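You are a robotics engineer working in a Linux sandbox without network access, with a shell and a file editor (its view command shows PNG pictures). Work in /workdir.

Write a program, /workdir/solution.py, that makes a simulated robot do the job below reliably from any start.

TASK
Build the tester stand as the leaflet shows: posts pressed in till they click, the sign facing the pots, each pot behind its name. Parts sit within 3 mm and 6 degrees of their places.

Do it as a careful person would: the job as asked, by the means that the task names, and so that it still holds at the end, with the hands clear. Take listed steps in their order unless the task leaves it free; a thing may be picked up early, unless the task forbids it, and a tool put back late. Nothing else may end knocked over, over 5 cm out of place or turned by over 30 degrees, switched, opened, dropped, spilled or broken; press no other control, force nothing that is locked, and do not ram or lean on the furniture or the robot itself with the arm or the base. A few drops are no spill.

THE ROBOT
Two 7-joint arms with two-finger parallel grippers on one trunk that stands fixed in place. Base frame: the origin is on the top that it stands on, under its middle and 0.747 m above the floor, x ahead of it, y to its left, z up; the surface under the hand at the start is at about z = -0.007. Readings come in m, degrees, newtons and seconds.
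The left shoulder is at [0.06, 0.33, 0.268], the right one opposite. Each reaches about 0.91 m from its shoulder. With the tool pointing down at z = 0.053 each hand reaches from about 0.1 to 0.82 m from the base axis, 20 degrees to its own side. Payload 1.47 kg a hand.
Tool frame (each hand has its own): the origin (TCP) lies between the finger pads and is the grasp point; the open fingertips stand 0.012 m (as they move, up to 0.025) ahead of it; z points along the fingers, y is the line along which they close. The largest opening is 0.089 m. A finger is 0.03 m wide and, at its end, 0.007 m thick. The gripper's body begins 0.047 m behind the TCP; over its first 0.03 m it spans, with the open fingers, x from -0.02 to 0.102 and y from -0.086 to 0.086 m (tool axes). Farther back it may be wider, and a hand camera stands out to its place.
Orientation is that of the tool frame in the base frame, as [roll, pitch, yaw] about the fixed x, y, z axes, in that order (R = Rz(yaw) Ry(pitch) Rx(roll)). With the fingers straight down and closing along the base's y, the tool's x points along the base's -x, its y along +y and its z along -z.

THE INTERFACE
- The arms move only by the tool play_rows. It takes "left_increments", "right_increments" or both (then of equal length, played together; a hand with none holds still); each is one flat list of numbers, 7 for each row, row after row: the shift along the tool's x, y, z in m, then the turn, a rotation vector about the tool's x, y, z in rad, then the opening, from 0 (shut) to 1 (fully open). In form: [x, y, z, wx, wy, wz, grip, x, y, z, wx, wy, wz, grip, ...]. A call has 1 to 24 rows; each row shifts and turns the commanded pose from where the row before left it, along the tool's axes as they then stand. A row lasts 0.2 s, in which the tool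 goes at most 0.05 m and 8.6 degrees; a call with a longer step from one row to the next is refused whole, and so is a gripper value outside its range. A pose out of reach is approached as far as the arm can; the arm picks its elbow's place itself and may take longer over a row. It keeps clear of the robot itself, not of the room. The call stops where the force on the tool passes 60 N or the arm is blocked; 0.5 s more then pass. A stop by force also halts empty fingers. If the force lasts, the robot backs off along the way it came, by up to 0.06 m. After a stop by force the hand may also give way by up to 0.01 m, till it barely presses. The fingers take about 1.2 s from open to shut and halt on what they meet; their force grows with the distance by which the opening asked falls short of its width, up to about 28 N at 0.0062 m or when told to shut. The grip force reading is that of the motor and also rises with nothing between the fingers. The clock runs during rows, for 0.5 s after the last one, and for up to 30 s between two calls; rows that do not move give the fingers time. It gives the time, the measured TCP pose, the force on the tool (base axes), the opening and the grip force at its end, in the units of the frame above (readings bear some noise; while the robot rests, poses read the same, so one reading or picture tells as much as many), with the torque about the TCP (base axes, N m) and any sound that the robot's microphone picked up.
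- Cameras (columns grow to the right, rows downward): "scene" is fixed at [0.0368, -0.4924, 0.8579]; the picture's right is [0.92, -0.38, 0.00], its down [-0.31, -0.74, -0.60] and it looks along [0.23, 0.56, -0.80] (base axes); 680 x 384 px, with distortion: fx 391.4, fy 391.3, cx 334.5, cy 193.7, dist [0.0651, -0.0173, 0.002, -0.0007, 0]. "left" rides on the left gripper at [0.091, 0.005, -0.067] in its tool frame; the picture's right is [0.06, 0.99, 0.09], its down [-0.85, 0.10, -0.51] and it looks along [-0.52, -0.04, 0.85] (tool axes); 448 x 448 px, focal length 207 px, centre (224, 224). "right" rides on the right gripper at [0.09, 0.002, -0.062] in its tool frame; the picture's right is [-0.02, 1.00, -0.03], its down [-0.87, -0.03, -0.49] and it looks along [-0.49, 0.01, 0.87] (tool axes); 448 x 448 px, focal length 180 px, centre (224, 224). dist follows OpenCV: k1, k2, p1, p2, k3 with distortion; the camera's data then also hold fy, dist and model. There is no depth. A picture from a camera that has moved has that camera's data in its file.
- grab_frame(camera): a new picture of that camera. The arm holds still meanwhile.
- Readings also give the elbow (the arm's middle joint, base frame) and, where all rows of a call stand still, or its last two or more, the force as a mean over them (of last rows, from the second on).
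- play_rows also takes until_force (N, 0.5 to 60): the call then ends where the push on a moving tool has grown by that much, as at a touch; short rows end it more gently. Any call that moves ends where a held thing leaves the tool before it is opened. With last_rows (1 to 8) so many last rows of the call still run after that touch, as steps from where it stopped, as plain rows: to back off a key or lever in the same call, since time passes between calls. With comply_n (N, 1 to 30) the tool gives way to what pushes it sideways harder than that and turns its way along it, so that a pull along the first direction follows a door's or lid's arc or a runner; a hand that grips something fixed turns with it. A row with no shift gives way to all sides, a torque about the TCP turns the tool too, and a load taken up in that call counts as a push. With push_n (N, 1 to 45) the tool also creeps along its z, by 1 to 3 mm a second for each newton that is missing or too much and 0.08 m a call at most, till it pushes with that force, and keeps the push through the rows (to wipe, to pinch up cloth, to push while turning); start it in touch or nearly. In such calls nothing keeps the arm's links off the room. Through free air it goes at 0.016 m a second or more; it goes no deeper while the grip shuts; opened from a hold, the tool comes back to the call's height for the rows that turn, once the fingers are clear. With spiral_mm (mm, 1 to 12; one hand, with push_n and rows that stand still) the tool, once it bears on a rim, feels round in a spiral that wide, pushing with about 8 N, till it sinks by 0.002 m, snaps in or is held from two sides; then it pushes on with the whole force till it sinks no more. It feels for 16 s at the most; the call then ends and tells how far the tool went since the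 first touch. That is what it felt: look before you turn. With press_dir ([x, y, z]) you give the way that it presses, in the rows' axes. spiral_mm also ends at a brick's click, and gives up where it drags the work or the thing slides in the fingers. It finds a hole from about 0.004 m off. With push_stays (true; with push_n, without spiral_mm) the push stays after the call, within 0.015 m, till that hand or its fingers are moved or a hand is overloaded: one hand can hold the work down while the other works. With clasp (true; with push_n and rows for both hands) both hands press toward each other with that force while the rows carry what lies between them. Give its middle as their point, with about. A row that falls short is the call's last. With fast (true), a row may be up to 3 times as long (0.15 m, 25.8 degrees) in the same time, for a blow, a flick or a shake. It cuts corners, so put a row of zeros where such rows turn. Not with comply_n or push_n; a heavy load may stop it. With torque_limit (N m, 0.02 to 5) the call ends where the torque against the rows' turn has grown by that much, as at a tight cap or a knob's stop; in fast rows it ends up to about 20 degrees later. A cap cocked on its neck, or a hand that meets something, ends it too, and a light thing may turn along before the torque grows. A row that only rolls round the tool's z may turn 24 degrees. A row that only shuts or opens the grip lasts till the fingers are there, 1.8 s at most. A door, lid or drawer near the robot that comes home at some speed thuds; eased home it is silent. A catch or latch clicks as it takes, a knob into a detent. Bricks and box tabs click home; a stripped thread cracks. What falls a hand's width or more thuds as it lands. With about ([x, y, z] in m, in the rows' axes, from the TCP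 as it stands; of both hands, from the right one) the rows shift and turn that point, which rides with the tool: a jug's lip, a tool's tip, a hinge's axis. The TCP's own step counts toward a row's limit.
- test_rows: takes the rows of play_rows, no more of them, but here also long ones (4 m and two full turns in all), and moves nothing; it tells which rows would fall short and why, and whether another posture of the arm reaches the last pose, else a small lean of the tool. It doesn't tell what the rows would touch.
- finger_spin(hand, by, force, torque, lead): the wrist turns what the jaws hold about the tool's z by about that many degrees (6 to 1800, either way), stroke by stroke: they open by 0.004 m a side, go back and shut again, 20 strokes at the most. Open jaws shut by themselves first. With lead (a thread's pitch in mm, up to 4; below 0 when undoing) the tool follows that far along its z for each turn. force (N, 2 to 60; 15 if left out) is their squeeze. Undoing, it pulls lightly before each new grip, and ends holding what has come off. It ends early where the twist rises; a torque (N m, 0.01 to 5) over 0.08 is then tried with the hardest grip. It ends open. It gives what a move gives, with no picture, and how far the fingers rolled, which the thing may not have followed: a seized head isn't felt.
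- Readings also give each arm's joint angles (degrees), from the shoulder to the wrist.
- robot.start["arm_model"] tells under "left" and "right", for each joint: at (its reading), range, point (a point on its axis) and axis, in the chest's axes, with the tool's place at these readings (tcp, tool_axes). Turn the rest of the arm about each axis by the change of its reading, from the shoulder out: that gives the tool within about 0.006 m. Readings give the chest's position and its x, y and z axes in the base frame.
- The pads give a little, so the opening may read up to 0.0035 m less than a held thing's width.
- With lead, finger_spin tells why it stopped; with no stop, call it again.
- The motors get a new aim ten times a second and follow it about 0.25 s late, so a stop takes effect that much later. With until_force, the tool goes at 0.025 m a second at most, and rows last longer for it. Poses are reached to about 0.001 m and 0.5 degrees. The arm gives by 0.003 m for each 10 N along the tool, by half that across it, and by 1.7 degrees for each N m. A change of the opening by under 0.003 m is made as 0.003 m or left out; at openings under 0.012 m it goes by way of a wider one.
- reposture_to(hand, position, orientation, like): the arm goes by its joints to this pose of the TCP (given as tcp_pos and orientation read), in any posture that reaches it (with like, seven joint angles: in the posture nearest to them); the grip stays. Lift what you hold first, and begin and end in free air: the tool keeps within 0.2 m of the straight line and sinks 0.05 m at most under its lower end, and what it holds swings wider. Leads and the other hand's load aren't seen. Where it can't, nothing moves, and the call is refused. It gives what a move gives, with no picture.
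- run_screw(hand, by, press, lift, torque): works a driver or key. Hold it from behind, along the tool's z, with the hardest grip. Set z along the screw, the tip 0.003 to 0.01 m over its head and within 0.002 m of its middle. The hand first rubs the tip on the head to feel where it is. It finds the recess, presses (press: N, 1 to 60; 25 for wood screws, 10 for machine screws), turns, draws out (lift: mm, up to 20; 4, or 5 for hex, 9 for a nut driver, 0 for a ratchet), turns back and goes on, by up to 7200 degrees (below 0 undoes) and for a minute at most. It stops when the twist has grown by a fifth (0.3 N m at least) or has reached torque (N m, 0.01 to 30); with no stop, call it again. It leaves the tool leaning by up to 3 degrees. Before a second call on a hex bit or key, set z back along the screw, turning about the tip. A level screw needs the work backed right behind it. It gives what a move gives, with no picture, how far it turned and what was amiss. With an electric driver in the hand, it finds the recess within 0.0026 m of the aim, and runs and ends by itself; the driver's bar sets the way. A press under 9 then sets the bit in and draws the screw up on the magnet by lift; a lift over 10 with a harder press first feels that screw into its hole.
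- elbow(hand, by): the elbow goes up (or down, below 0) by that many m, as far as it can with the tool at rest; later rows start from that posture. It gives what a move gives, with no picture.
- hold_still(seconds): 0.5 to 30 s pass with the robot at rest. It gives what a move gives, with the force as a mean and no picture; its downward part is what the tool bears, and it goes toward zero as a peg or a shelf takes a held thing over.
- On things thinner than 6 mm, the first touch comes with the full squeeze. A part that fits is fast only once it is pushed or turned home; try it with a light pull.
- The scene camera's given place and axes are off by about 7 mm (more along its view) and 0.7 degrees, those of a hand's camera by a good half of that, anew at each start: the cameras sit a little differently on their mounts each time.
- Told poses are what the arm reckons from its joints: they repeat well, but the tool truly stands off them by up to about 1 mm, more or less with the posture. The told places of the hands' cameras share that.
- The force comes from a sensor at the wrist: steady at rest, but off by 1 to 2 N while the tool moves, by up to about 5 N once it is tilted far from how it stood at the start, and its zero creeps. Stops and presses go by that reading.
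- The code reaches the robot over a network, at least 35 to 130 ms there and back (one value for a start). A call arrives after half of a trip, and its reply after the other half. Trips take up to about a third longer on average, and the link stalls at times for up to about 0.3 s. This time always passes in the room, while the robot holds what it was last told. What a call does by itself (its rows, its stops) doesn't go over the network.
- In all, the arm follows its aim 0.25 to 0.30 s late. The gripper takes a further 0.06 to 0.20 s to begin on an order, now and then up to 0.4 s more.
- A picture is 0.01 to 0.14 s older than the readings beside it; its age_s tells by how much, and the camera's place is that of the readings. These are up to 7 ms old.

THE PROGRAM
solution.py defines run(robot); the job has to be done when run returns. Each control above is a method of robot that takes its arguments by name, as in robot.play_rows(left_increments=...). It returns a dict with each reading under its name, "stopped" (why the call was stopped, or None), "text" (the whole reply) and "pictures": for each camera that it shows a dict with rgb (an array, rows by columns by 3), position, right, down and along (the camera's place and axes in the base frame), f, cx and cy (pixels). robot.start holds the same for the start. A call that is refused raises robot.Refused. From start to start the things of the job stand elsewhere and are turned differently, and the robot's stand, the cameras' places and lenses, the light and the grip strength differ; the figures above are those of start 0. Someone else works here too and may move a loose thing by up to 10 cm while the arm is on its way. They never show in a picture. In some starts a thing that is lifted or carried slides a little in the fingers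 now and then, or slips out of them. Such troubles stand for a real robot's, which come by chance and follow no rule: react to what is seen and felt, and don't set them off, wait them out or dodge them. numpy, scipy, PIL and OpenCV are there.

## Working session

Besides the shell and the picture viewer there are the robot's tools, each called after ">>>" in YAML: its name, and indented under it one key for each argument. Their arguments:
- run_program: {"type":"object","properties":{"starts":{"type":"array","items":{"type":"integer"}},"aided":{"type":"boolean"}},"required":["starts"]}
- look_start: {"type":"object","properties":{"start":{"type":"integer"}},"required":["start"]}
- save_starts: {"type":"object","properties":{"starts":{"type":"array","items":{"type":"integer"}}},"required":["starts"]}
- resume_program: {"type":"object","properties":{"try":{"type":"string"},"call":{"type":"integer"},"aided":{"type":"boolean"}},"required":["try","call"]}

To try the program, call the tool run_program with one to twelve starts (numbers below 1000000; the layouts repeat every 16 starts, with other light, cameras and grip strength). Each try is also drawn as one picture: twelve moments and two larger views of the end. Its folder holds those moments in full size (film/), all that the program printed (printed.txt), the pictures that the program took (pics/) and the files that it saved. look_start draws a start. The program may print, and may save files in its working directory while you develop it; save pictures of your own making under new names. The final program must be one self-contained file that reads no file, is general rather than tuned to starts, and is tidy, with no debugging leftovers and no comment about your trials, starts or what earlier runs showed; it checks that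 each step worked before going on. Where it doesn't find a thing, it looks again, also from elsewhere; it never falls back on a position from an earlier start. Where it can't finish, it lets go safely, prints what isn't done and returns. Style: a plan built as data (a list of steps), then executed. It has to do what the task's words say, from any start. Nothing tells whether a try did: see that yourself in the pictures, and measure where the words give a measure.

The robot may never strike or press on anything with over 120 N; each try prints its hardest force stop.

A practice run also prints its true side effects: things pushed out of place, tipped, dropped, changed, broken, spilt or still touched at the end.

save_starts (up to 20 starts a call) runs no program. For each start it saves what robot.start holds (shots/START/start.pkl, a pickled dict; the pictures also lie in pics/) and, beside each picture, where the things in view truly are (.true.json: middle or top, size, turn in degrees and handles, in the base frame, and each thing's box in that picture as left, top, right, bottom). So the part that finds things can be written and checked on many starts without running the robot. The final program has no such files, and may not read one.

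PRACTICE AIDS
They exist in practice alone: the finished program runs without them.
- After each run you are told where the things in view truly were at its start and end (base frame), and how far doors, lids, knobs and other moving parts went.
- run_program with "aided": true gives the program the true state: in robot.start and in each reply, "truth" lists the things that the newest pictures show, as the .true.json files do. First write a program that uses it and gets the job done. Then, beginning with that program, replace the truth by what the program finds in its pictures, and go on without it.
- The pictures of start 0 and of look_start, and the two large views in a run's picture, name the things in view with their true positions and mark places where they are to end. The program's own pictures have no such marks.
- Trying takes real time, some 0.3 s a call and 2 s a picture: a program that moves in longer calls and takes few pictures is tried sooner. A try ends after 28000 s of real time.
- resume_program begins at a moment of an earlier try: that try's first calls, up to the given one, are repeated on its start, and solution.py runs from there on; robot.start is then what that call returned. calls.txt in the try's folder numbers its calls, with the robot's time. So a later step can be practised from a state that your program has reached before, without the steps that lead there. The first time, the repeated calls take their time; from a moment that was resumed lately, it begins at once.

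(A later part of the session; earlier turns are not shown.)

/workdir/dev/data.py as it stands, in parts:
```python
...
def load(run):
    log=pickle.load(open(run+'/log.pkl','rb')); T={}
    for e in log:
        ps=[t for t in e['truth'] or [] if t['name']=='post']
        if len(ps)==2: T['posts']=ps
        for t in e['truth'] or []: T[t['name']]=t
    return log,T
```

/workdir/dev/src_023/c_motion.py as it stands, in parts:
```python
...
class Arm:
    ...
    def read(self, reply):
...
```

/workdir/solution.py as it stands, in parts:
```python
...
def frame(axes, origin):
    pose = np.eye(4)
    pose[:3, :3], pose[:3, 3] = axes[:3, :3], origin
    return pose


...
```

>>> run_program:
  starts: [100,101,102,103,104,105,106,107,108,109,110,111]

```text
start 100: the program ran to its end; ended at 678 s after 492 calls; force stops 0; side effects: none; picture: runs/024_start100/film.png
truly, at the start (base frame, m): top shelf middle [0.184, 0.501, 0.013], turned -163.0 degrees; sign middle [0.336, 0.459, 0.041], turned 90.0 degrees; spatula cup middle [0.31, -0.2, 0.021], turned 38.0 degrees; lemongrass tester middle [0.226, -0.128, 0.018], turned -162.0 degrees; turmeric tester middle [0.223, -0.069, 0.018], turned -102.0 degrees; vanilla tester middle [0.208, -0.22, 0.018], turned 159.0 degrees; post middle [0.33, -0.066, 0.041], turned -93.0 degrees; post middle [0.326, -0.135, 0.041], turned -93.0 degrees; tester stand leaflet middle [0.523, 0.158, 0.12], turned -89.0 degrees; mailer bundle middle [0.589, 0.541, 0.012], turned -109.0 degrees; tester board tray middle [0.272, 0.46, 0.002], turned -90.0 degrees; tester pot tray middle [0.262, -0.132, 0.003], turned -93.0 degrees; card pack middle [0.588, -0.146, 0.009], turned -63.0 degrees; tester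 stand base middle [0.242, 0.142, 0.001], turned -91.0 degrees; ribbon reel middle [0.56, -0.277, 0.006], turned -120.0 degrees
truly, at the end (base frame, m): top shelf middle [0.292, 0.141, 0.071], turned -91.0 degrees; sign middle [0.292, 0.173, 0.106], turned -91.0 degrees; spatula cup middle [0.291, 0.085, 0.078], turned 8.0 degrees; lemongrass tester middle [0.215, 0.222, 0.019], turned -42.0 degrees; turmeric tester middle [0.214, 0.143, 0.019], turned 48.0 degrees; vanilla tester middle [0.214, 0.063, 0.019], turned -76.0 degrees; post middle [0.293, 0.243, 0.038], turned -72.0 degrees; post middle [0.29, 0.04, 0.038], turned -70.0 degrees; tester board tray middle [0.272, 0.46, 0.002], turned -90.0 degrees
The tester stand is built.

start 101: the program ran to its end; ended at 676 s after 489 calls; force stops 0; side effects: none; picture: runs/024_start101/film.png
truly, at the start (base frame, m): top shelf middle [0.199, 0.371, 0.018], turned -93.0 degrees; sign middle [0.305, 0.366, 0.04], turned 87.0 degrees; spatula cup middle [0.158, -0.23, 0.023], turned 149.0 degrees; lemongrass tester middle [0.17, -0.109, 0.02], turned 128.0 degrees; turmeric tester middle [0.183, -0.178, 0.02], turned -149.0 degrees; vanilla tester middle [0.275, -0.237, 0.02], turned -175.0 degrees; post middle [0.281, -0.129, 0.036], turned -157.0 degrees; post middle [0.274, -0.167, 0.04], turned -21.0 degrees; ribbon reel middle [0.512, -0.343, 0.01], turned -92.0 degrees; card pack middle [0.547, -0.204, 0.012], turned -130.0 degrees; twine spool middle [0.554, -0.447, 0.042], turned -112.0 degrees; tester stand leaflet middle [0.49, 0.09, 0.124], turned -86.0 degrees; tester stand base middle [0.213, 0.083, 0.005], turned -93.0 degrees; tester pot tray middle [0.216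, -0.165, 0.006], turned -92.0 degrees; tester board tray middle [0.247, 0.369, 0.005], turned -93.0 degrees
truly, at the end (base frame, m): top shelf middle [0.258, 0.082, 0.067], turned -92.0 degrees; sign middle [0.259, 0.111, 0.099], turned -93.0 degrees; spatula cup middle [0.256, 0.031, 0.074], turned 29.0 degrees; lemongrass tester middle [0.191, 0.157, 0.021], turned -152.0 degrees; turmeric tester middle [0.188, 0.084, 0.021], turned -20.0 degrees; vanilla tester middle [0.185, 0.012, 0.021], turned -62.0 degrees; post middle [0.253, -0.01, 0.038], turned -142.0 degrees; post middle [0.261, 0.173, 0.038], turned -27.0 degrees; tester board tray middle [0.247, 0.369, 0.005], turned -93.0 degrees
the vanilla pot seems to have moved; looking again
The tester stand is built.

start 102: the program ran to its end; ended at 678 s after 490 calls; force stops 0; side effects: none; picture: runs/024_start102/film.png
truly, at the start (base frame, m): top shelf middle [0.226, 0.347, 0.015], turned -91.0 degrees; sign middle [0.329, 0.344, 0.037], turned 89.0 degrees; spatula cup middle [0.228, -0.279, 0.019], turned 27.0 degrees; lemongrass tester middle [0.234, -0.159, 0.017], turned -157.0 degrees; turmeric tester middle [0.335, -0.279, 0.017], turned -73.0 degrees; vanilla tester middle [0.244, -0.219, 0.017], turned -23.0 degrees; post middle [0.328, -0.156, 0.037], turned -180.0 degrees; post middle [0.327, -0.217, 0.037], turned -90.0 degrees; tester stand leaflet middle [0.509, 0.046, 0.118], turned -97.0 degrees; tester pot tray middle [0.271, -0.217, 0.003], turned -90.0 degrees; tester stand base middle [0.247, 0.059, 0.002], turned -91.0 degrees; ribbon reel middle [0.533, -0.345, 0.008], turned -129.0 degrees; card pack middle [0.6, -0.248, 0.009], turned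 -121.0 degrees; twine spool middle [0.65, -0.441, 0.037], turned -63.0 degrees; tester board tray middle [0.273, 0.346, 0.003], turned -91.0 degrees
truly, at the end (base frame, m): top shelf middle [0.29, 0.058, 0.063], turned -91.0 degrees; sign middle [0.291, 0.087, 0.094], turned -91.0 degrees; spatula cup middle [0.29, 0.009, 0.069], turned -71.0 degrees; lemongrass tester middle [0.223, 0.13, 0.018], turned -77.0 degrees; turmeric tester middle [0.223, 0.059, 0.018], turned 87.0 degrees; vanilla tester middle [0.222, -0.01, 0.018], turned 119.0 degrees; post middle [0.292, 0.147, 0.034], turned -159.0 degrees; post middle [0.288, -0.031, 0.034], turned -96.0 degrees
The tester stand is built.

start 103: the program ran to its end; ended at 715 s after 498 calls; force stops 0; side effects: none; picture: runs/024_start103/film.png
truly, at the start (base frame, m): top shelf middle [0.241, 0.44, 0.014], turned -150.0 degrees; sign middle [0.39, 0.368, 0.035], turned 84.0 degrees; spatula cup middle [0.268, -0.113, 0.019], turned 22.0 degrees; lemongrass tester middle [0.257, -0.171, 0.017], turned -97.0 degrees; turmeric tester middle [0.252, -0.255, 0.017], turned -150.0 degrees; vanilla tester middle [0.333, -0.238, 0.017], turned -121.0 degrees; post middle [0.334, -0.107, 0.032], turned -120.0 degrees; post middle [0.381, -0.169, 0.01], turned -178.0 degrees; tester pot tray middle [0.296, -0.18, 0.003], turned -94.0 degrees; tester stand leaflet middle [0.552, 0.045, 0.124], turned -91.0 degrees; card pack middle [0.619, -0.249, 0.01], turned -109.0 degrees; ribbon reel middle [0.56, -0.343, 0.008], turned -123.0 degrees; tester board tray middle [0.319, 0.38, 0.002], turned -96.0 degrees; tester stand base middle [0.273, 0.086, 0.002], turned -94.0 degrees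; twine spool middle [0.582, -0.445, 0.039], turned -68.0 degrees; mailer bundle middle [0.632, 0.439, 0.015], turned -78.0 degrees
truly, at the end (base frame, m): top shelf middle [0.317, 0.083, 0.064], turned -94.0 degrees; sign middle [0.319, 0.112, 0.095], turned -94.0 degrees; spatula cup middle [0.313, 0.034, 0.07], turned 174.0 degrees; lemongrass tester middle [0.253, 0.16, 0.018], turned 43.0 degrees; turmeric tester middle [0.247, 0.088, 0.018], turned 5.0 degrees; vanilla tester middle [0.242, 0.017, 0.018], turned 39.0 degrees; post middle [0.324, 0.173, 0.034], turned -93.0 degrees; post middle [0.31, -0.008, 0.034], turned 24.0 degrees
The tester stand is built.

start 104: the program ran to its end; ended at 1084 s after 693 calls; force stops 0; side effects: none; picture: runs/024_start104/film.png
truly, at the start (base frame, m): top shelf middle [0.223, 0.44, 0.014], turned 155.0 degrees; sign middle [0.383, 0.392, 0.043], turned 85.0 degrees; spatula cup middle [0.221, -0.097, 0.025], turned 116.0 degrees; lemongrass tester middle [0.23, -0.248, 0.022], turned 25.0 degrees; turmeric tester middle [0.235, -0.171, 0.022], turned 123.0 degrees; vanilla tester middle [0.333, -0.227, 0.022], turned 76.0 degrees; post middle [0.351, -0.107, 0.043], turned 27.0 degrees; post middle [0.347, -0.172, 0.043], turned -93.0 degrees; tester stand leaflet middle [0.54, 0.083, 0.141], turned -94.0 degrees; tester stand base middle [0.269, 0.101, 0.006], turned -93.0 degrees; tester pot tray middle [0.287, -0.169, 0.008], turned -93.0 degrees; tester board tray middle [0.323, 0.397, 0.006], turned -95.0 degrees; card pack middle [0.618, -0.234, 0.013], turned -119.0 degrees; ribbon reel middle [0.567, -0.336, 0.01], turned -95.0 degrees; mailer bundle middle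 [0.639, 0.47, 0.019], turned -93.0 degrees
truly, at the end (base frame, m): top shelf middle [0.316, 0.099, 0.072], turned -93.0 degrees; sign middle [0.317, 0.129, 0.105], turned -93.0 degrees; spatula cup middle [0.313, 0.046, 0.078], turned -118.0 degrees; lemongrass tester middle [0.247, 0.178, 0.023], turned 32.0 degrees; turmeric tester middle [0.243, 0.103, 0.023], turned -16.0 degrees; vanilla tester middle [0.239, 0.028, 0.023], turned -158.0 degrees; post middle [0.311, 0.003, 0.04], turned 43.0 degrees; post middle [0.321, 0.194, 0.04], turned -63.0 degrees
the lemongrass pot slipped out; looking again
the right arm stopped: it fell short; looking from there
the lemongrass pot seems to have moved; looking again
the turmeric pot slipped out; looking again
The tester stand is built.

start 105: the program ran to its end; ended at 892 s after 575 calls; force stops 0; side effects: none; picture: runs/024_start105/film.png
truly, at the start (base frame, m): top shelf middle [0.216, 0.446, 0.016], turned -86.0 degrees; sign middle [0.317, 0.388, 0.038], turned 94.0 degrees; spatula cup middle [0.275, -0.242, 0.02], turned 105.0 degrees; lemongrass tester middle [0.355, -0.252, 0.018], turned 87.0 degrees; turmeric tester middle [0.267, -0.096, 0.018], turned -147.0 degrees; vanilla tester middle [0.247, -0.179, 0.018], turned -25.0 degrees; post middle [0.357, -0.139, 0.033], turned 112.0 degrees; post middle [0.363, -0.173, 0.038], turned -67.0 degrees; tester stand leaflet middle [0.528, 0.108, 0.134], turned -89.0 degrees; tester pot tray middle [0.305, -0.174, 0.004], turned -90.0 degrees; card pack middle [0.632, -0.186, 0.011], turned -96.0 degrees; ribbon reel middle [0.592, -0.303, 0.007], turned -34.0 degrees; tester stand base middle [0.247, 0.076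, 0.002], turned -86.0 degrees; twine spool middle [0.604, -0.411, 0.035], turned -105.0 degrees; tester board tray middle [0.259, 0.384, 0.003], turned -86.0 degrees
truly, at the end (base frame, m): top shelf middle [0.292, 0.081, 0.065], turned -86.0 degrees; sign middle [0.29, 0.11, 0.097], turned -86.0 degrees; spatula cup middle [0.295, 0.031, 0.072], turned -7.0 degrees; lemongrass tester middle [0.218, 0.148, 0.019], turned -93.0 degrees; turmeric tester middle [0.222, 0.076, 0.019], turned -77.0 degrees; vanilla tester middle [0.276, -0.24, 0.019], turned -89.0 degrees; tester pot tray middle [0.305, -0.174, 0.004], turned -90.0 degrees; tester stand base middle [0.247, 0.077, 0.002], turned -86.0 degrees; ribbon reel middle [0.592, -0.303, 0.007], turned -34.0 degrees; card pack middle [0.632, -0.186, 0.011], turned -96.0 degrees; twine spool middle [0.604, -0.411, 0.035], turned -105.0 degrees; brown carton back bottom flap middle [0.274, -0.308, -0.306], turned to 0.0 degrees (shut 90.0, open 0.0); brown carton back wall middle [0.357, -0.303, -0.306], turned to 178.0 degrees (shut 90.0, open 0.0); tester stand leaflet middle [0.528, 0.108, 0.134], turned -89.0 degrees
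truly, parts that move: brown carton back bottom flap turns from 90 (shut) to 0 (open) degrees: 0 at the start, 0 to 0 on the way, 0 at the end; brown carton back wall turns from 90 (shut) to 0 (open) degrees: 178 at the start, 178 to 178 on the way, 178 at the end
the lemongrass pot slipped out; looking again
the vanilla pot slipped out; looking again
the vanilla pot slipped out
Stopped: the left arm stopped: it fell short.
Not done: mount vanilla pot, review base, park right, park left

start 106: the program ran to its end; ended at 787 s after 554 calls; force stops 0; side effects: none; picture: runs/024_start106/film.png
truly, at the start (base frame, m): top shelf middle [0.157, 0.533, 0.014], turned -34.0 degrees; sign middle [0.29, 0.491, 0.039], turned 95.0 degrees; spatula cup middle [0.238, -0.008, 0.02], turned -18.0 degrees; lemongrass tester middle [0.253, -0.156, 0.017], turned 105.0 degrees; turmeric tester middle [0.233, -0.088, 0.017], turned -58.0 degrees; vanilla tester middle [0.368, -0.112, 0.017], turned -105.0 degrees; post middle [0.349, -0.018, 0.008], turned 105.0 degrees; post middle [0.352, -0.058, 0.039], turned -80.0 degrees; tester board tray middle [0.227, 0.485, 0.001], turned -85.0 degrees; tester stand leaflet middle [0.514, 0.25, 0.131], turned -85.0 degrees; tester pot tray middle [0.29, -0.069, 0.002], turned -80.0 degrees; tester stand base middle [0.234, 0.198, 0.0], turned -85.0 degrees; mailer bundle middle [0.56, 0.629, 0.013], turned -83.0 degrees; card pack middle [0.629, -0.049, 0.007], turned -77.0 degrees; ribbon reel middle [0.593, -0.18, 0.004], turned -31.0 degrees
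truly, at the end (base frame, m): top shelf middle [0.282, 0.202, 0.069], turned -84.0 degrees; sign middle [0.279, 0.234, 0.104], turned -84.0 degrees; spatula cup middle [0.288, 0.148, 0.076], turned -116.0 degrees; lemongrass tester middle [0.199, 0.274, 0.018], turned 66.0 degrees; turmeric tester middle [0.207, 0.193, 0.018], turned 79.0 degrees; vanilla tester middle [0.214, 0.115, 0.018], turned 62.0 degrees; post middle [0.272, 0.301, 0.036], turned -38.0 degrees; tester board tray middle [0.227, 0.485, 0.001], turned -85.0 degrees
the right post seems to have moved; looking again
The tester stand is built.

start 107: the program ran to its end; ended at 636 s after 464 calls; force stops 0; side effects: none; picture: runs/024_start107/film.png
truly, at the start (base frame, m): top shelf middle [0.211, 0.341, 0.021], turned 110.0 degrees; sign middle [0.31, 0.289, 0.044], turned 95.0 degrees; spatula cup middle [0.197, -0.229, 0.026], turned -2.0 degrees; lemongrass tester middle [0.223, -0.381, 0.023], turned 2.0 degrees; turmeric tester middle [0.196, -0.308, 0.023], turned -57.0 degrees; vanilla tester middle [0.333, -0.367, 0.023], turned -168.0 degrees; post middle [0.317, -0.23, 0.044], turned -87.0 degrees; post middle [0.32, -0.296, 0.044], turned 133.0 degrees; tester stand leaflet middle [0.498, -0.01, 0.142], turned -92.0 degrees; tester stand base middle [0.224, -0.025, 0.007], turned -89.0 degrees; ribbon reel middle [0.522, -0.408, 0.012], turned -106.0 degrees; tester pot tray middle [0.26, -0.298, 0.008], turned -87.0 degrees; twine spool middle [0.639, -0.505, 0.043], turned -65.0 degrees; card pack middle [0.604, -0.313, 0.015], turned -96.0 degrees
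truly, at the end (base frame, m): top shelf middle [0.27, -0.024, 0.073], turned -89.0 degrees; sign middle [0.27, 0.006, 0.106], turned -89.0 degrees; spatula cup middle [0.271, -0.076, 0.079], turned -95.0 degrees; lemongrass tester middle [0.196, 0.051, 0.024], turned 177.0 degrees; turmeric tester middle [0.198, -0.025, 0.024], turned 79.0 degrees; vanilla tester middle [0.2, -0.101, 0.024], turned 15.0 degrees; post middle [0.268, 0.072, 0.041], turned -74.0 degrees; post middle [0.272, -0.119, 0.041], turned 127.0 degrees
The tester stand is built.

start 108: the program ran to its end; ended at 618 s after 447 calls; force stops 0; side effects: none; picture: runs/024_start108/film.png
truly, at the start (base frame, m): top shelf middle [0.268, 0.36, 0.013], turned 103.0 degrees; sign middle [0.391, 0.283, 0.034], turned 86.0 degrees; spatula cup middle [0.253, -0.175, 0.017], turned 135.0 degrees; lemongrass tester middle [0.264, -0.257, 0.015], turned -104.0 degrees; turmeric tester middle [0.256, -0.315, 0.015], turned 49.0 degrees; vanilla tester middle [0.319, -0.334, 0.015], turned 145.0 degrees; post middle [0.334, -0.219, 0.029], turned -56.0 degrees; post middle [0.375, -0.248, 0.009], turned -161.0 degrees; tester stand leaflet middle [0.538, -0.013, 0.125], turned -93.0 degrees; tester pot tray middle [0.295, -0.256, 0.001], turned -98.0 degrees; ribbon reel middle [0.59, -0.441, 0.005], turned -56.0 degrees; card pack middle [0.645, -0.339, 0.008], turned -130.0 degrees; tester stand base middle [0.284, -0.008, 0.0], turned -93.0 degrees; twine spool middle [0.66, -0.522, 0.031], turned -75.0 degrees; tester board tray middle [0.335, 0.286, 0.0], turned -94.0 degrees
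truly, at the end (base frame, m): top shelf middle [0.325, -0.01, 0.06], turned -93.0 degrees; sign middle [0.327, 0.019, 0.091], turned -93.0 degrees; spatula cup middle [0.322, -0.058, 0.066], turned 31.0 degrees; lemongrass tester middle [0.262, 0.064, 0.016], turned 23.0 degrees; turmeric tester middle [0.259, -0.006, 0.016], turned -149.0 degrees; vanilla tester middle [0.256, -0.076, 0.016], turned -43.0 degrees; post middle [0.329, 0.078, 0.031], turned -19.0 degrees; post middle [0.32, -0.098, 0.031], turned 135.0 degrees
The tester stand is built.

start 109: the program ran to its end; ended at 642 s after 468 calls; force stops 0; side effects: none; picture: runs/024_start109/film.png
truly, at the start (base frame, m): top shelf middle [0.27, 0.278, 0.015], turned -96.0 degrees; sign middle [0.375, 0.266, 0.037], turned -96.0 degrees; spatula cup middle [0.231, -0.22, 0.02], turned 61.0 degrees; lemongrass tester middle [0.235, -0.335, 0.017], turned -137.0 degrees; turmeric tester middle [0.215, -0.285, 0.017], turned 152.0 degrees; vanilla tester middle [0.304, -0.366, 0.017], turned 29.0 degrees; post middle [0.325, -0.224, 0.037], turned 151.0 degrees; post middle [0.318, -0.285, 0.037], turned -96.0 degrees; tester stand leaflet middle [0.523, -0.022, 0.131], turned -97.0 degrees; ribbon reel middle [0.526, -0.454, 0.007], turned -115.0 degrees; twine spool middle [0.613, -0.568, 0.037], turned -95.0 degrees; card pack middle [0.598, -0.327, 0.01], turned -99.0 degrees; tester stand base middle [0.266, -0.01, 0.002], turned -96.0 degrees; tester pot tray middle [0.261, -0.279, 0.004], turned -96.0 degrees; tester board tray middle [0.318, 0.273, 0.003], turned -96.0 degrees
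truly, at the end (base frame, m): top shelf middle [0.31, -0.016, 0.064], turned -96.0 degrees; sign middle [0.314, 0.013, 0.096], turned -96.0 degrees; spatula cup middle [0.305, -0.065, 0.07], turned -63.0 degrees; lemongrass tester middle [0.249, 0.063, 0.018], turned 54.0 degrees; turmeric tester middle [0.242, -0.007, 0.018], turned -59.0 degrees; vanilla tester middle [0.234, -0.078, 0.018], turned -148.0 degrees; post middle [0.32, 0.075, 0.035], turned 171.0 degrees
The tester stand is built.

start 110: the program ran to its end; ended at 672 s after 474 calls; force stops 0; side effects: none; picture: runs/024_start110/film.png
truly, at the start (base frame, m): top shelf middle [0.217, 0.299, 0.015], turned -86.0 degrees; sign middle [0.322, 0.306, 0.037], turned 94.0 degrees; spatula cup middle [0.381, -0.325, 0.019], turned -123.0 degrees; lemongrass tester middle [0.25, -0.332, 0.017], turned -161.0 degrees; turmeric tester middle [0.252, -0.26, 0.017], turned 133.0 degrees; vanilla tester middle [0.26, -0.204, 0.017], turned -50.0 degrees; post middle [0.362, -0.189, 0.037], turned -84.0 degrees; post middle [0.369, -0.251, 0.037], turned -84.0 degrees; tester stand leaflet middle [0.517, 0.019, 0.116], turned -90.0 degrees; tester stand base middle [0.266, 0.014, 0.001], turned -86.0 degrees; tester pot tray middle [0.312, -0.257, 0.003], turned -84.0 degrees; ribbon reel middle [0.61, -0.376, 0.007], turned -101.0 degrees; tester board tray middle [0.264, 0.302, 0.002], turned -86.0 degrees; card pack middle [0.626, -0.238, 0.01], turned -54.0 degrees
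truly, at the end (base frame, m): top shelf middle [0.309, 0.018, 0.064], turned -86.0 degrees; sign middle [0.307, 0.047, 0.095], turned -86.0 degrees; spatula cup middle [0.314, -0.032, 0.07], turned 132.0 degrees; lemongrass tester middle [0.235, 0.083, 0.018], turned 1.0 degrees; turmeric tester middle [0.241, 0.013, 0.018], turned -89.0 degrees; vanilla tester middle [0.246, -0.059, 0.018], turned 103.0 degrees; post middle [0.302, 0.109, 0.034], turned -62.0 degrees; post middle [0.316, -0.073, 0.034], turned -83.0 degrees
the cup seems to have moved; looking again
The tester stand is built.

start 111: the program ran to its end; ended at 680 s after 503 calls; force stops 0; side effects: none; picture: runs/024_start111/film.png
truly, at the start (base frame, m): top shelf middle [0.198, 0.251, 0.015], turned -88.0 degrees; sign middle [0.336, 0.241, 0.038], turned 86.0 degrees; spatula cup middle [0.268, -0.378, 0.019], turned 92.0 degrees; lemongrass tester middle [0.23, -0.314, 0.017], turned 53.0 degrees; turmeric tester middle [0.218, -0.244, 0.017], turned 174.0 degrees; vanilla tester middle [0.341, -0.351, 0.017], turned 64.0 degrees; post middle [0.342, -0.229, 0.039], turned 111.0 degrees; post middle [0.348, -0.298, 0.039], turned -85.0 degrees; tester stand leaflet middle [0.511, -0.035, 0.126], turned -86.0 degrees; tester stand base middle [0.242, -0.034, 0.0], turned -88.0 degrees; tester pot tray middle [0.284, -0.303, 0.001], turned -85.0 degrees; ribbon reel middle [0.566, -0.425, 0.005], turned -68.0 degrees; twine spool middle [0.626, -0.532, 0.036], turned -92.0 degrees; card pack middle [0.629, -0.314, 0.007], turned -95.0 degrees; tester board tray middle [0.251, 0.253, 0.0], turned -88.0 degrees
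truly, at the end (base frame, m): top shelf middle [0.291, -0.033, 0.069], turned -88.0 degrees; sign middle [0.29, -0.001, 0.104], turned -88.0 degrees; spatula cup middle [0.294, -0.088, 0.076], turned 24.0 degrees; lemongrass tester middle [0.211, 0.044, 0.018], turned -140.0 degrees; turmeric tester middle [0.216, -0.036, 0.018], turned -41.0 degrees; vanilla tester middle [0.219, -0.115, 0.018], turned -101.0 degrees; post middle [0.287, 0.068, 0.036], turned 140.0 degrees; post middle [0.295, -0.133, 0.036], turned -101.0 degrees
the lemongrass pot seems to have moved; looking again
The tester stand is built.
```

```bash
cd /workdir && ls runs/024_start105 runs/024_start105/pics | head -30; cat runs/024_start105/printed.txt; tail -95 runs/024_start105/calls.txt | cut -c1-260
```

```text
runs/024_start105:
calls.txt
film
film.png
pics
printed.txt
solution.py

runs/024_start105/pics:
000_left.json
000_left.png
000_right.json
000_right.png
000_scene.json
000_scene.png
014_right.json
014_right.png
017_right.json
017_right.png
019_right.json
019_right.png
021_right.json
021_right.png
025_right.json
025_right.png
027_right.json
027_right.png
030_right.json
030_right.png
045_left.json
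the lemongrass pot slipped out; looking again
the vanilla pot slipped out; looking again
the vanilla pot slipped out
Stopped: the left arm stopped: it fell short.
Not done: mount vanilla pot, review base, park right, park left
481 685.8 s grab_frame
482 688.5 s reposture_to
483 688.7 s grab_frame
484 691.5 s reposture_to
485 691.6 s grab_frame
486 703.8 s reposture_to
487 703.9 s grab_frame
488 706.6 s reposture_to
489 706.8 s grab_frame
490 709.5 s reposture_to
491 709.6 s grab_frame
492 730.5 s reposture_to
493 732.6 s reposture_to
494 734.5 s reposture_to
495 735.7 s reposture_to
496 737.2 s reposture_to
497 738.7 s reposture_to
498 740.8 s reposture_to
499 743.0 s reposture_to
500 744.7 s reposture_to
501 746.1 s reposture_to
502 747.6 s reposture_to
503 749.4 s reposture_to
504 750.6 s play_rows
505 750.8 s test_rows
506 752.4 s play_rows
507 753.7 s play_rows
508 754.7 s play_rows
509 754.9 s grab_frame
510 757.9 s play_rows
511 758.0 s grab_frame
512 759.7 s play_rows
513 759.8 s grab_frame
514 761.4 s play_rows
515 763.5 s hold_still
516 765.4 s play_rows
517 767.8 s play_rows
518 768.9 s play_rows
519 770.8 s reposture_to
520 772.3 s reposture_to
521 773.7 s reposture_to
522 775.3 s reposture_to
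523 777.5 s reposture_to
524 778.7 s reposture_to
525 780.3 s reposture_to
526 781.7 s reposture_to
527 782.8 s reposture_to
528 785.5 s reposture_to
529 788.4 s reposture_to
530 789.6 s reposture_to
531 789.7 s grab_frame
532 792.4 s reposture_to
533 792.5 s grab_frame
534 795.3 s reposture_to
535 795.4 s grab_frame
536 808.7 s reposture_to
537 808.8 s grab_frame
538 811.6 s reposture_to
539 811.8 s grab_frame
540 814.5 s reposture_to
541 814.6 s grab_frame
542 846.0 s reposture_to
543 848.1 s reposture_to
544 849.9 s reposture_to
545 851.1 s reposture_to
546 852.4 s reposture_to
547 854.1 s reposture_to
548 855.4 s reposture_to
549 857.8 s reposture_to
550 859.3 s reposture_to
551 860.7 s reposture_to
552 862.2 s reposture_to
553 864.1 s reposture_to
554 864.3 s test_rows
555 865.5 s play_rows
556 866.8 s play_rows
557 867.8 s play_rows
558 868.0 s grab_frame
559 871.0 s play_rows
560 871.1 s grab_frame
561 872.8 s play_rows
562 872.9 s grab_frame
563 874.6 s play_rows
564 875.9 s reposture_to
565 877.2 s reposture_to
566 878.5 s reposture_to
567 880.1 s reposture_to
568 881.6 s play_rows
569 881.7 s test_rows
570 882.7 s play_rows
571 887.0 s play_rows
572 888.3 s play_rows
573 890.3 s play_rows
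574 891.2 s play_rows
575 892.1 s play_rows
```

View /workdir/runs/024_start105/film.png

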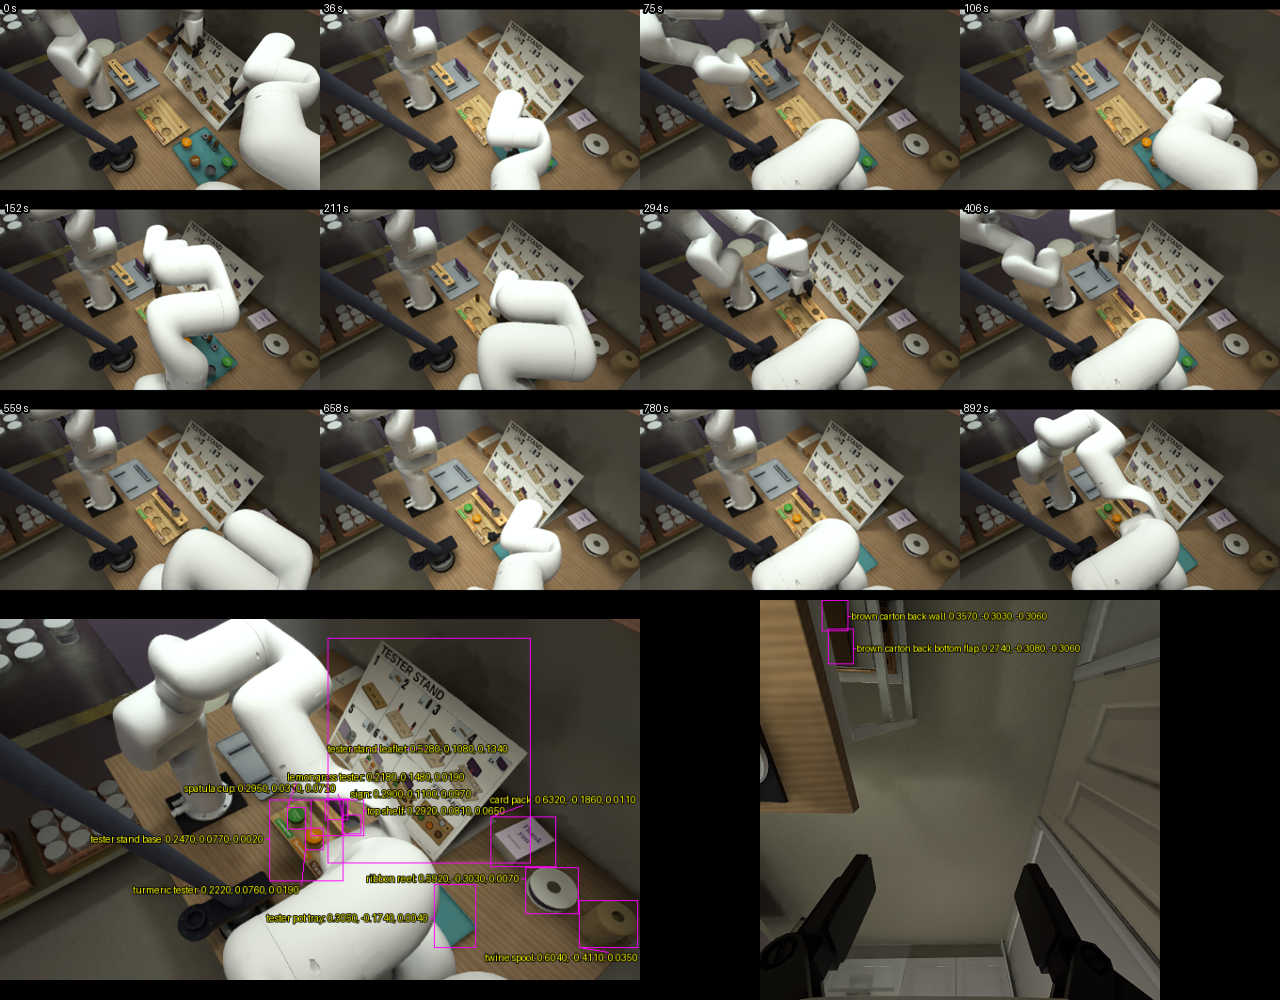

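```bash
cd /workdir && export OPENBLAS_NUM_THREADS=1 && python3 - <<'E'
import glob,json,numpy as np,cv2
fs=sorted(glob.glob('runs/024_start105/pics/*.json'))
print(len(fs),fs[-1]); print(open(fs[-1]).read()[:600])
ims=[]
for f in fs:
    n=int(f.split('/')[-1][:3])
    if n>=470:
        j=json.load(open(f)); print(f.split('/')[-1],np.round(j['position'],3),np.round(j['along'],2))
        if n>=481:
            im=cv2.resize(cv2.imread(f[:-4]+'png'),(300,300)); cv2.putText(im,f.split('/')[-1][:5],(4,16),0,.5,(0,255,255),1); ims.append(im)
while len(ims)%6: ims.append(ims[0]*0)
if ims: cv2.imwrite('v/a.png',np.vstack([np.hstack(ims[i:i+6]) for i in range(0,len(ims),6)]))
E
```

```text
136 runs/024_start105/pics/615_left.json
{"position": [0.1852, -0.1914, 0.1415], "right": [0.3508, 0.9351, 0.0501], "down": [0.7589, -0.2526, -0.6002], "along": [-0.5487, 0.2486, -0.7983], "f": 178.3, "cx": 224.0, "cy": 224.0, "age_s": 0.074}
470_right.json [ 0.332 -0.022  0.202] [-0.25 -0.37 -0.9 ]
472_right.json [ 0.183 -0.046  0.203] [ 0.41 -0.18 -0.9 ]
478_right.json [ 0.223 -0.006  0.141] [ 0.28 -0.49 -0.83]
480_right.json [ 0.223 -0.005  0.096] [ 0.28 -0.49 -0.83]
482_right.json [ 0.223 -0.005  0.097] [ 0.28 -0.49 -0.83]
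489_right.json [0.122 0.066 0.125] [ 0.56  0.1  -0.82]
490_right.json [0.122 0.066 0.125] [ 0.56  0.1  -0.82]
498_right.json [0.126 0.095 0.204] [ 0.44 -0.04 -0.89]
501_right.json [0.258 0.166 0.243] [-0.11 -0.43 -0.9 ]
503_right.json [0.306 0.023 0.223] [-0.41  0.19 -0.89]
508_right.json [ 0.297 -0.264  0.202] [-0.26  0.36 -0.89]
510_right.json [ 0.324 -0.116  0.202] [-0.31 -0.32 -0.9 ]
513_right.json [ 0.173 -0.114  0.203] [ 0.37 -0.24 -0.9 ]
519_right.json [ 0.329 -0.107  0.126] [-0.48 -0.48 -0.74]
521_right.json [ 0.329 -0.107  0.082] [-0.48 -0.48 -0.74]
523_right.json [ 0.329 -0.107  0.082] [-0.48 -0.48 -0.74]
530_right.json [ 0.206 -0.084  0.259] [ 0.23 -0.38 -0.9 ]
532_right.json [ 0.349 -0.154  0.26 ] [-0.41 -0.16 -0.9 ]
534_right.json [ 0.262 -0.278  0.26 ] [-0.08  0.44 -0.9 ]
537_right.json [ 0.259 -0.183  0.195] [-0.37  0.24 -0.9 ]
539_right.json [ 0.226 -0.044  0.194] [-0.17 -0.41 -0.9 ]
541_right.json [ 0.084 -0.089  0.194] [ 0.44 -0.09 -0.89]
560_left.json [ 0.185 -0.183  0.187] [-0.54  0.27 -0.8 ]
562_left.json [ 0.184 -0.183  0.142] [-0.54  0.27 -0.8 ]
564_left.json [ 0.184 -0.183  0.142] [-0.54  0.27 -0.8 ]
583_right.json [ 0.099 -0.052  0.259] [ 0.35 -0.27 -0.89]
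585_right.json [ 0.261 -0.073  0.26 ] [-0.32 -0.3  -0.9 ]
587_right.json [ 0.232 -0.211  0.259] [-0.24  0.38 -0.9 ]
589_right.json [ 0.263 -0.189  0.197] [-0.37  0.25 -0.9 ]
591_right.json [ 0.233 -0.048  0.196] [-0.18 -0.41 -0.9 ]
593_right.json [ 0.09  -0.089  0.196] [ 0.44 -0.11 -0.89]
611_left.json [ 0.184 -0.191  0.187] [-0.55  0.25 -0.8 ]
613_left.json [ 0.185 -0.191  0.141] [-0.55  0.25 -0.8 ]
615_left.json [ 0.185 -0.191  0.142] [-0.55  0.25 -0.8 ]
```

View /workdir/v/a.png

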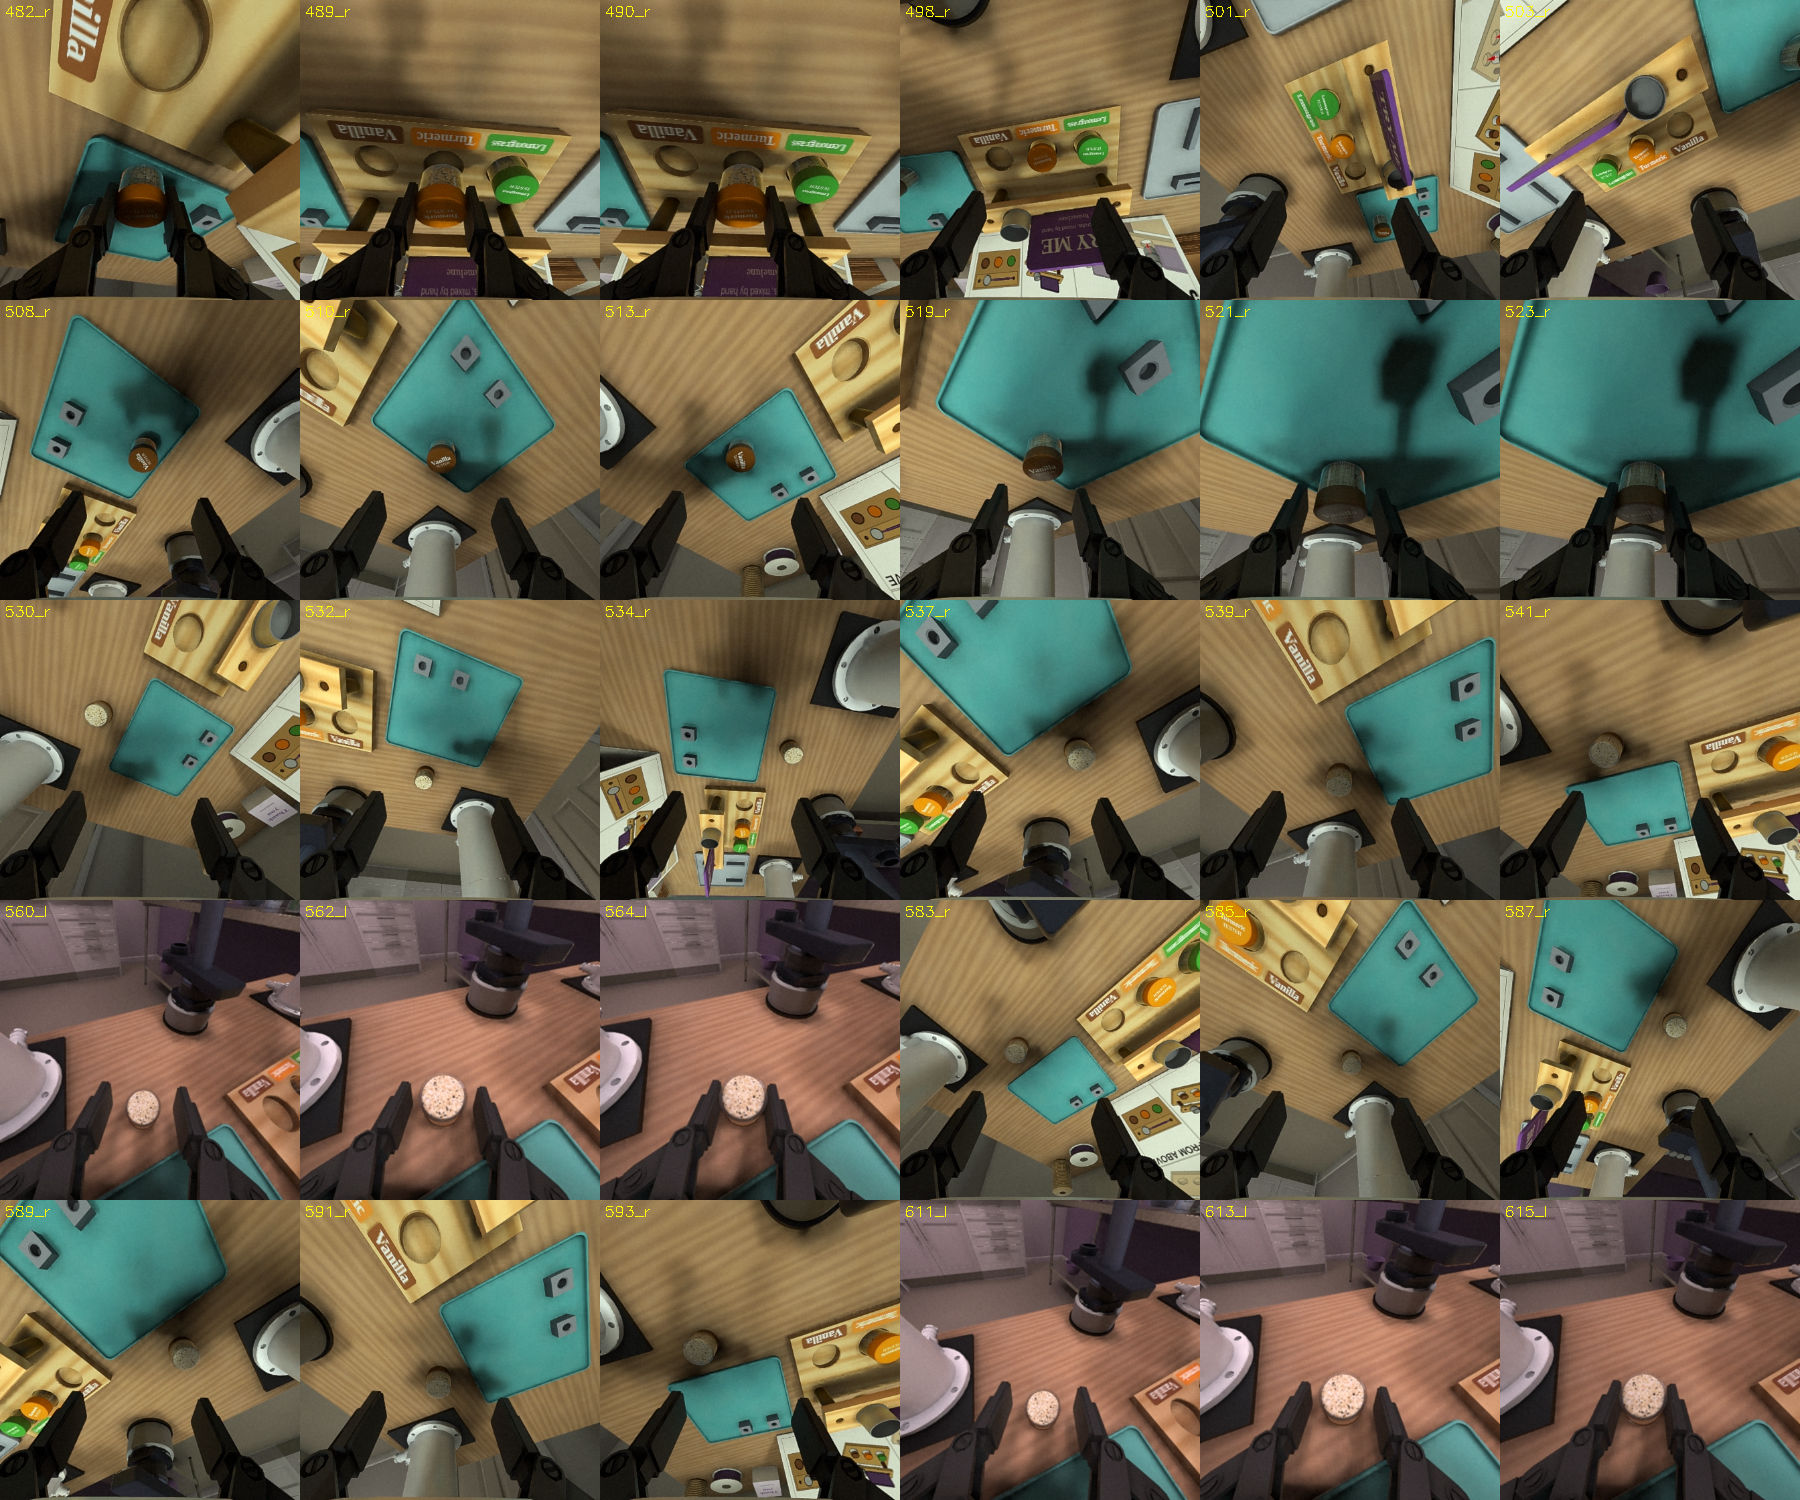

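```bash
cd /workdir && export OPENBLAS_NUM_THREADS=1 && python3 - <<'E'
import pickle
s=open('dev/final_024.py').read()
s+='''
def run(robot):
    np.set_printoptions(precision=3,suppress=True,linewidth=200)
    st=robot.start
    print(st['text'][:1500])
    def pose(r): return frame(Rotation.from_euler("xyz", r["left_orientation"], degrees=True).as_matrix(), r["left_tcp_pos"])
    P=pose(st); print(P)
    for d in ((0,0,.03),(0,.02,.02),(.02,0,.02),(0,.03,0),(-.02,.02,.01)):
        row=[*map(float,P[:3,:3].T@d),0,0,0,.55]
        print(d,robot.test_rows(left_increments=row*6)['text'][:500])
'''
open('solution.py','w').write(s)
E
```

```text
(no output)
```

>>> resume_program:
  try: "024_start105"
  call: 574

```text
start 105: the program ran to its end; ended at 892 s after 5 calls; force stops 0; side effects: none; picture: runs/025_start105/film.png
truly, at the start (base frame, m): top shelf middle [0.216, 0.446, 0.016], turned -86.0 degrees; sign middle [0.317, 0.388, 0.038], turned 94.0 degrees; spatula cup middle [0.275, -0.242, 0.02], turned 105.0 degrees; lemongrass tester middle [0.355, -0.252, 0.018], turned 87.0 degrees; turmeric tester middle [0.267, -0.096, 0.018], turned -147.0 degrees; vanilla tester middle [0.247, -0.179, 0.018], turned -25.0 degrees; post middle [0.357, -0.139, 0.033], turned 112.0 degrees; post middle [0.363, -0.173, 0.038], turned -67.0 degrees; tester stand leaflet middle [0.528, 0.108, 0.134], turned -89.0 degrees; tester pot tray middle [0.305, -0.174, 0.004], turned -90.0 degrees; card pack middle [0.632, -0.186, 0.011], turned -96.0 degrees; ribbon reel middle [0.592, -0.303, 0.007], turned -34.0 degrees; tester stand base middle [0.247, 0.076, 0.002], turned -86.0 degrees; twine spool middle [0.604, -0.411, 0.035], turned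 -105.0 degrees; tester board tray middle [0.259, 0.384, 0.003], turned -86.0 degrees
truly, at the end (base frame, m): top shelf middle [0.292, 0.081, 0.065], turned -86.0 degrees; sign middle [0.29, 0.11, 0.097], turned -86.0 degrees; spatula cup middle [0.295, 0.031, 0.072], turned -7.0 degrees; lemongrass tester middle [0.218, 0.148, 0.019], turned -93.0 degrees; turmeric tester middle [0.222, 0.076, 0.019], turned -77.0 degrees; vanilla tester middle [0.276, -0.24, 0.019], turned -89.0 degrees; post middle [0.298, -0.011, 0.035], turned 129.0 degrees; post middle [0.285, 0.172, 0.035], turned -99.0 degrees; tester pot tray middle [0.305, -0.174, 0.004], turned -90.0 degrees; tester stand base middle [0.247, 0.077, 0.002], turned -86.0 degrees; ribbon reel middle [0.592, -0.303, 0.007], turned -34.0 degrees; card pack middle [0.632, -0.186, 0.011], turned -96.0 degrees; twine spool middle [0.604, -0.411, 0.035], turned -105.0 degrees; brown carton back bottom flap middle [0.274, -0.308, -0.306], turned to 0.0 degrees (shut 90.0, open 0.0); brown carton back wall middle [0.357, -0.303, -0.306], turned to 178.0 degrees (shut 90.0, open 0.0); tester stand leaflet middle [0.528, 0.108, 0.134], turned -89.0 degrees
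truly, parts that move: brown carton back bottom flap turns from 90 (shut) to 0 (open) degrees: 0 at the start, 0 to 0 on the way, 0 at the end; brown carton back wall turns from 90 (shut) to 0 (open) degrees: 178 at the start, 178 to 178 on the way, 178 at the end
t: 891.2
left_tcp_pos: [0.2584, -0.2396, 0.0824]
left_orientation: [-169.1, 24.7, -175.4]
left_contact_force: [-0.6, 0.0, -0.4]
left_torque: [0.01, -0.12, 0.01]
left_opening: 0.0485
left_grasp_force: 0.1
left_joint angles: [73.4, 28.4, 2.4, 108.8, -43.2, 34.6, -68.0]
left_elbow: [0.111, 0.152, 0.5012]
left hand out of reach, approached as far as the arm can: row 1 (row 1: the arm would meet the other arm; short by 0.023 m and 0.0 degrees)
right_tcp_pos: [0.0603, -0.7002, 0.2382]
right_orientation: [179.8, -0.1, 0.1]
right_contact_force: [0.5, 1.0, 0.2]
right_torque: [-0.12, 0.08, 0.0]
right_opening: 0.0887
right_grasp_force: 0.0
right_joint angles: [-89.6, -19.7, -0.4, 135.1, -0.1, 64.4, -90.0]
right_elbow: [0.0589, -0.2811, 0.5619]
left joints allow a turn about the tool's z of: [110.0, -20.0]
chest position: [-0.0001, 0.0001, 0.2681]
chest axes: [[1.0, 0.0, 0.0], [0.0, 1.0, 0.0], [0.0, 0.0, 1.0]]
[[-0.906  0.     0.424  0.258]
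 [-0.073  0.985 -0.156 -0.24 ]
 [-0.418 -0.172 -0.892  0.082]
 [ 0.     0.     0.     1.   ]]
(0, 0, 0.03) left hand would fall short: row 1, 2, 3, 4, 5, 6 (row 1: the arm would meet the other arm; short by 0.03 m and 0.0 degrees; no clear posture reaches the last pose from here; it does with the tool turned by [-14.0, -1.0, -6.0] degrees about the base axes)
(0, 0.02, 0.02) every row is in reach
(0.02, 0, 0.02) left hand would fall short: row 1, 2, 3, 4, 5, 6 (row 1: the arm would meet the other arm; short by 0.027 m and 0.0 degrees; another posture of the arm reaches the last pose)
(0, 0.03, 0) every row is in reach
(-0.02, 0.02, 0.01) every row is in reach
```

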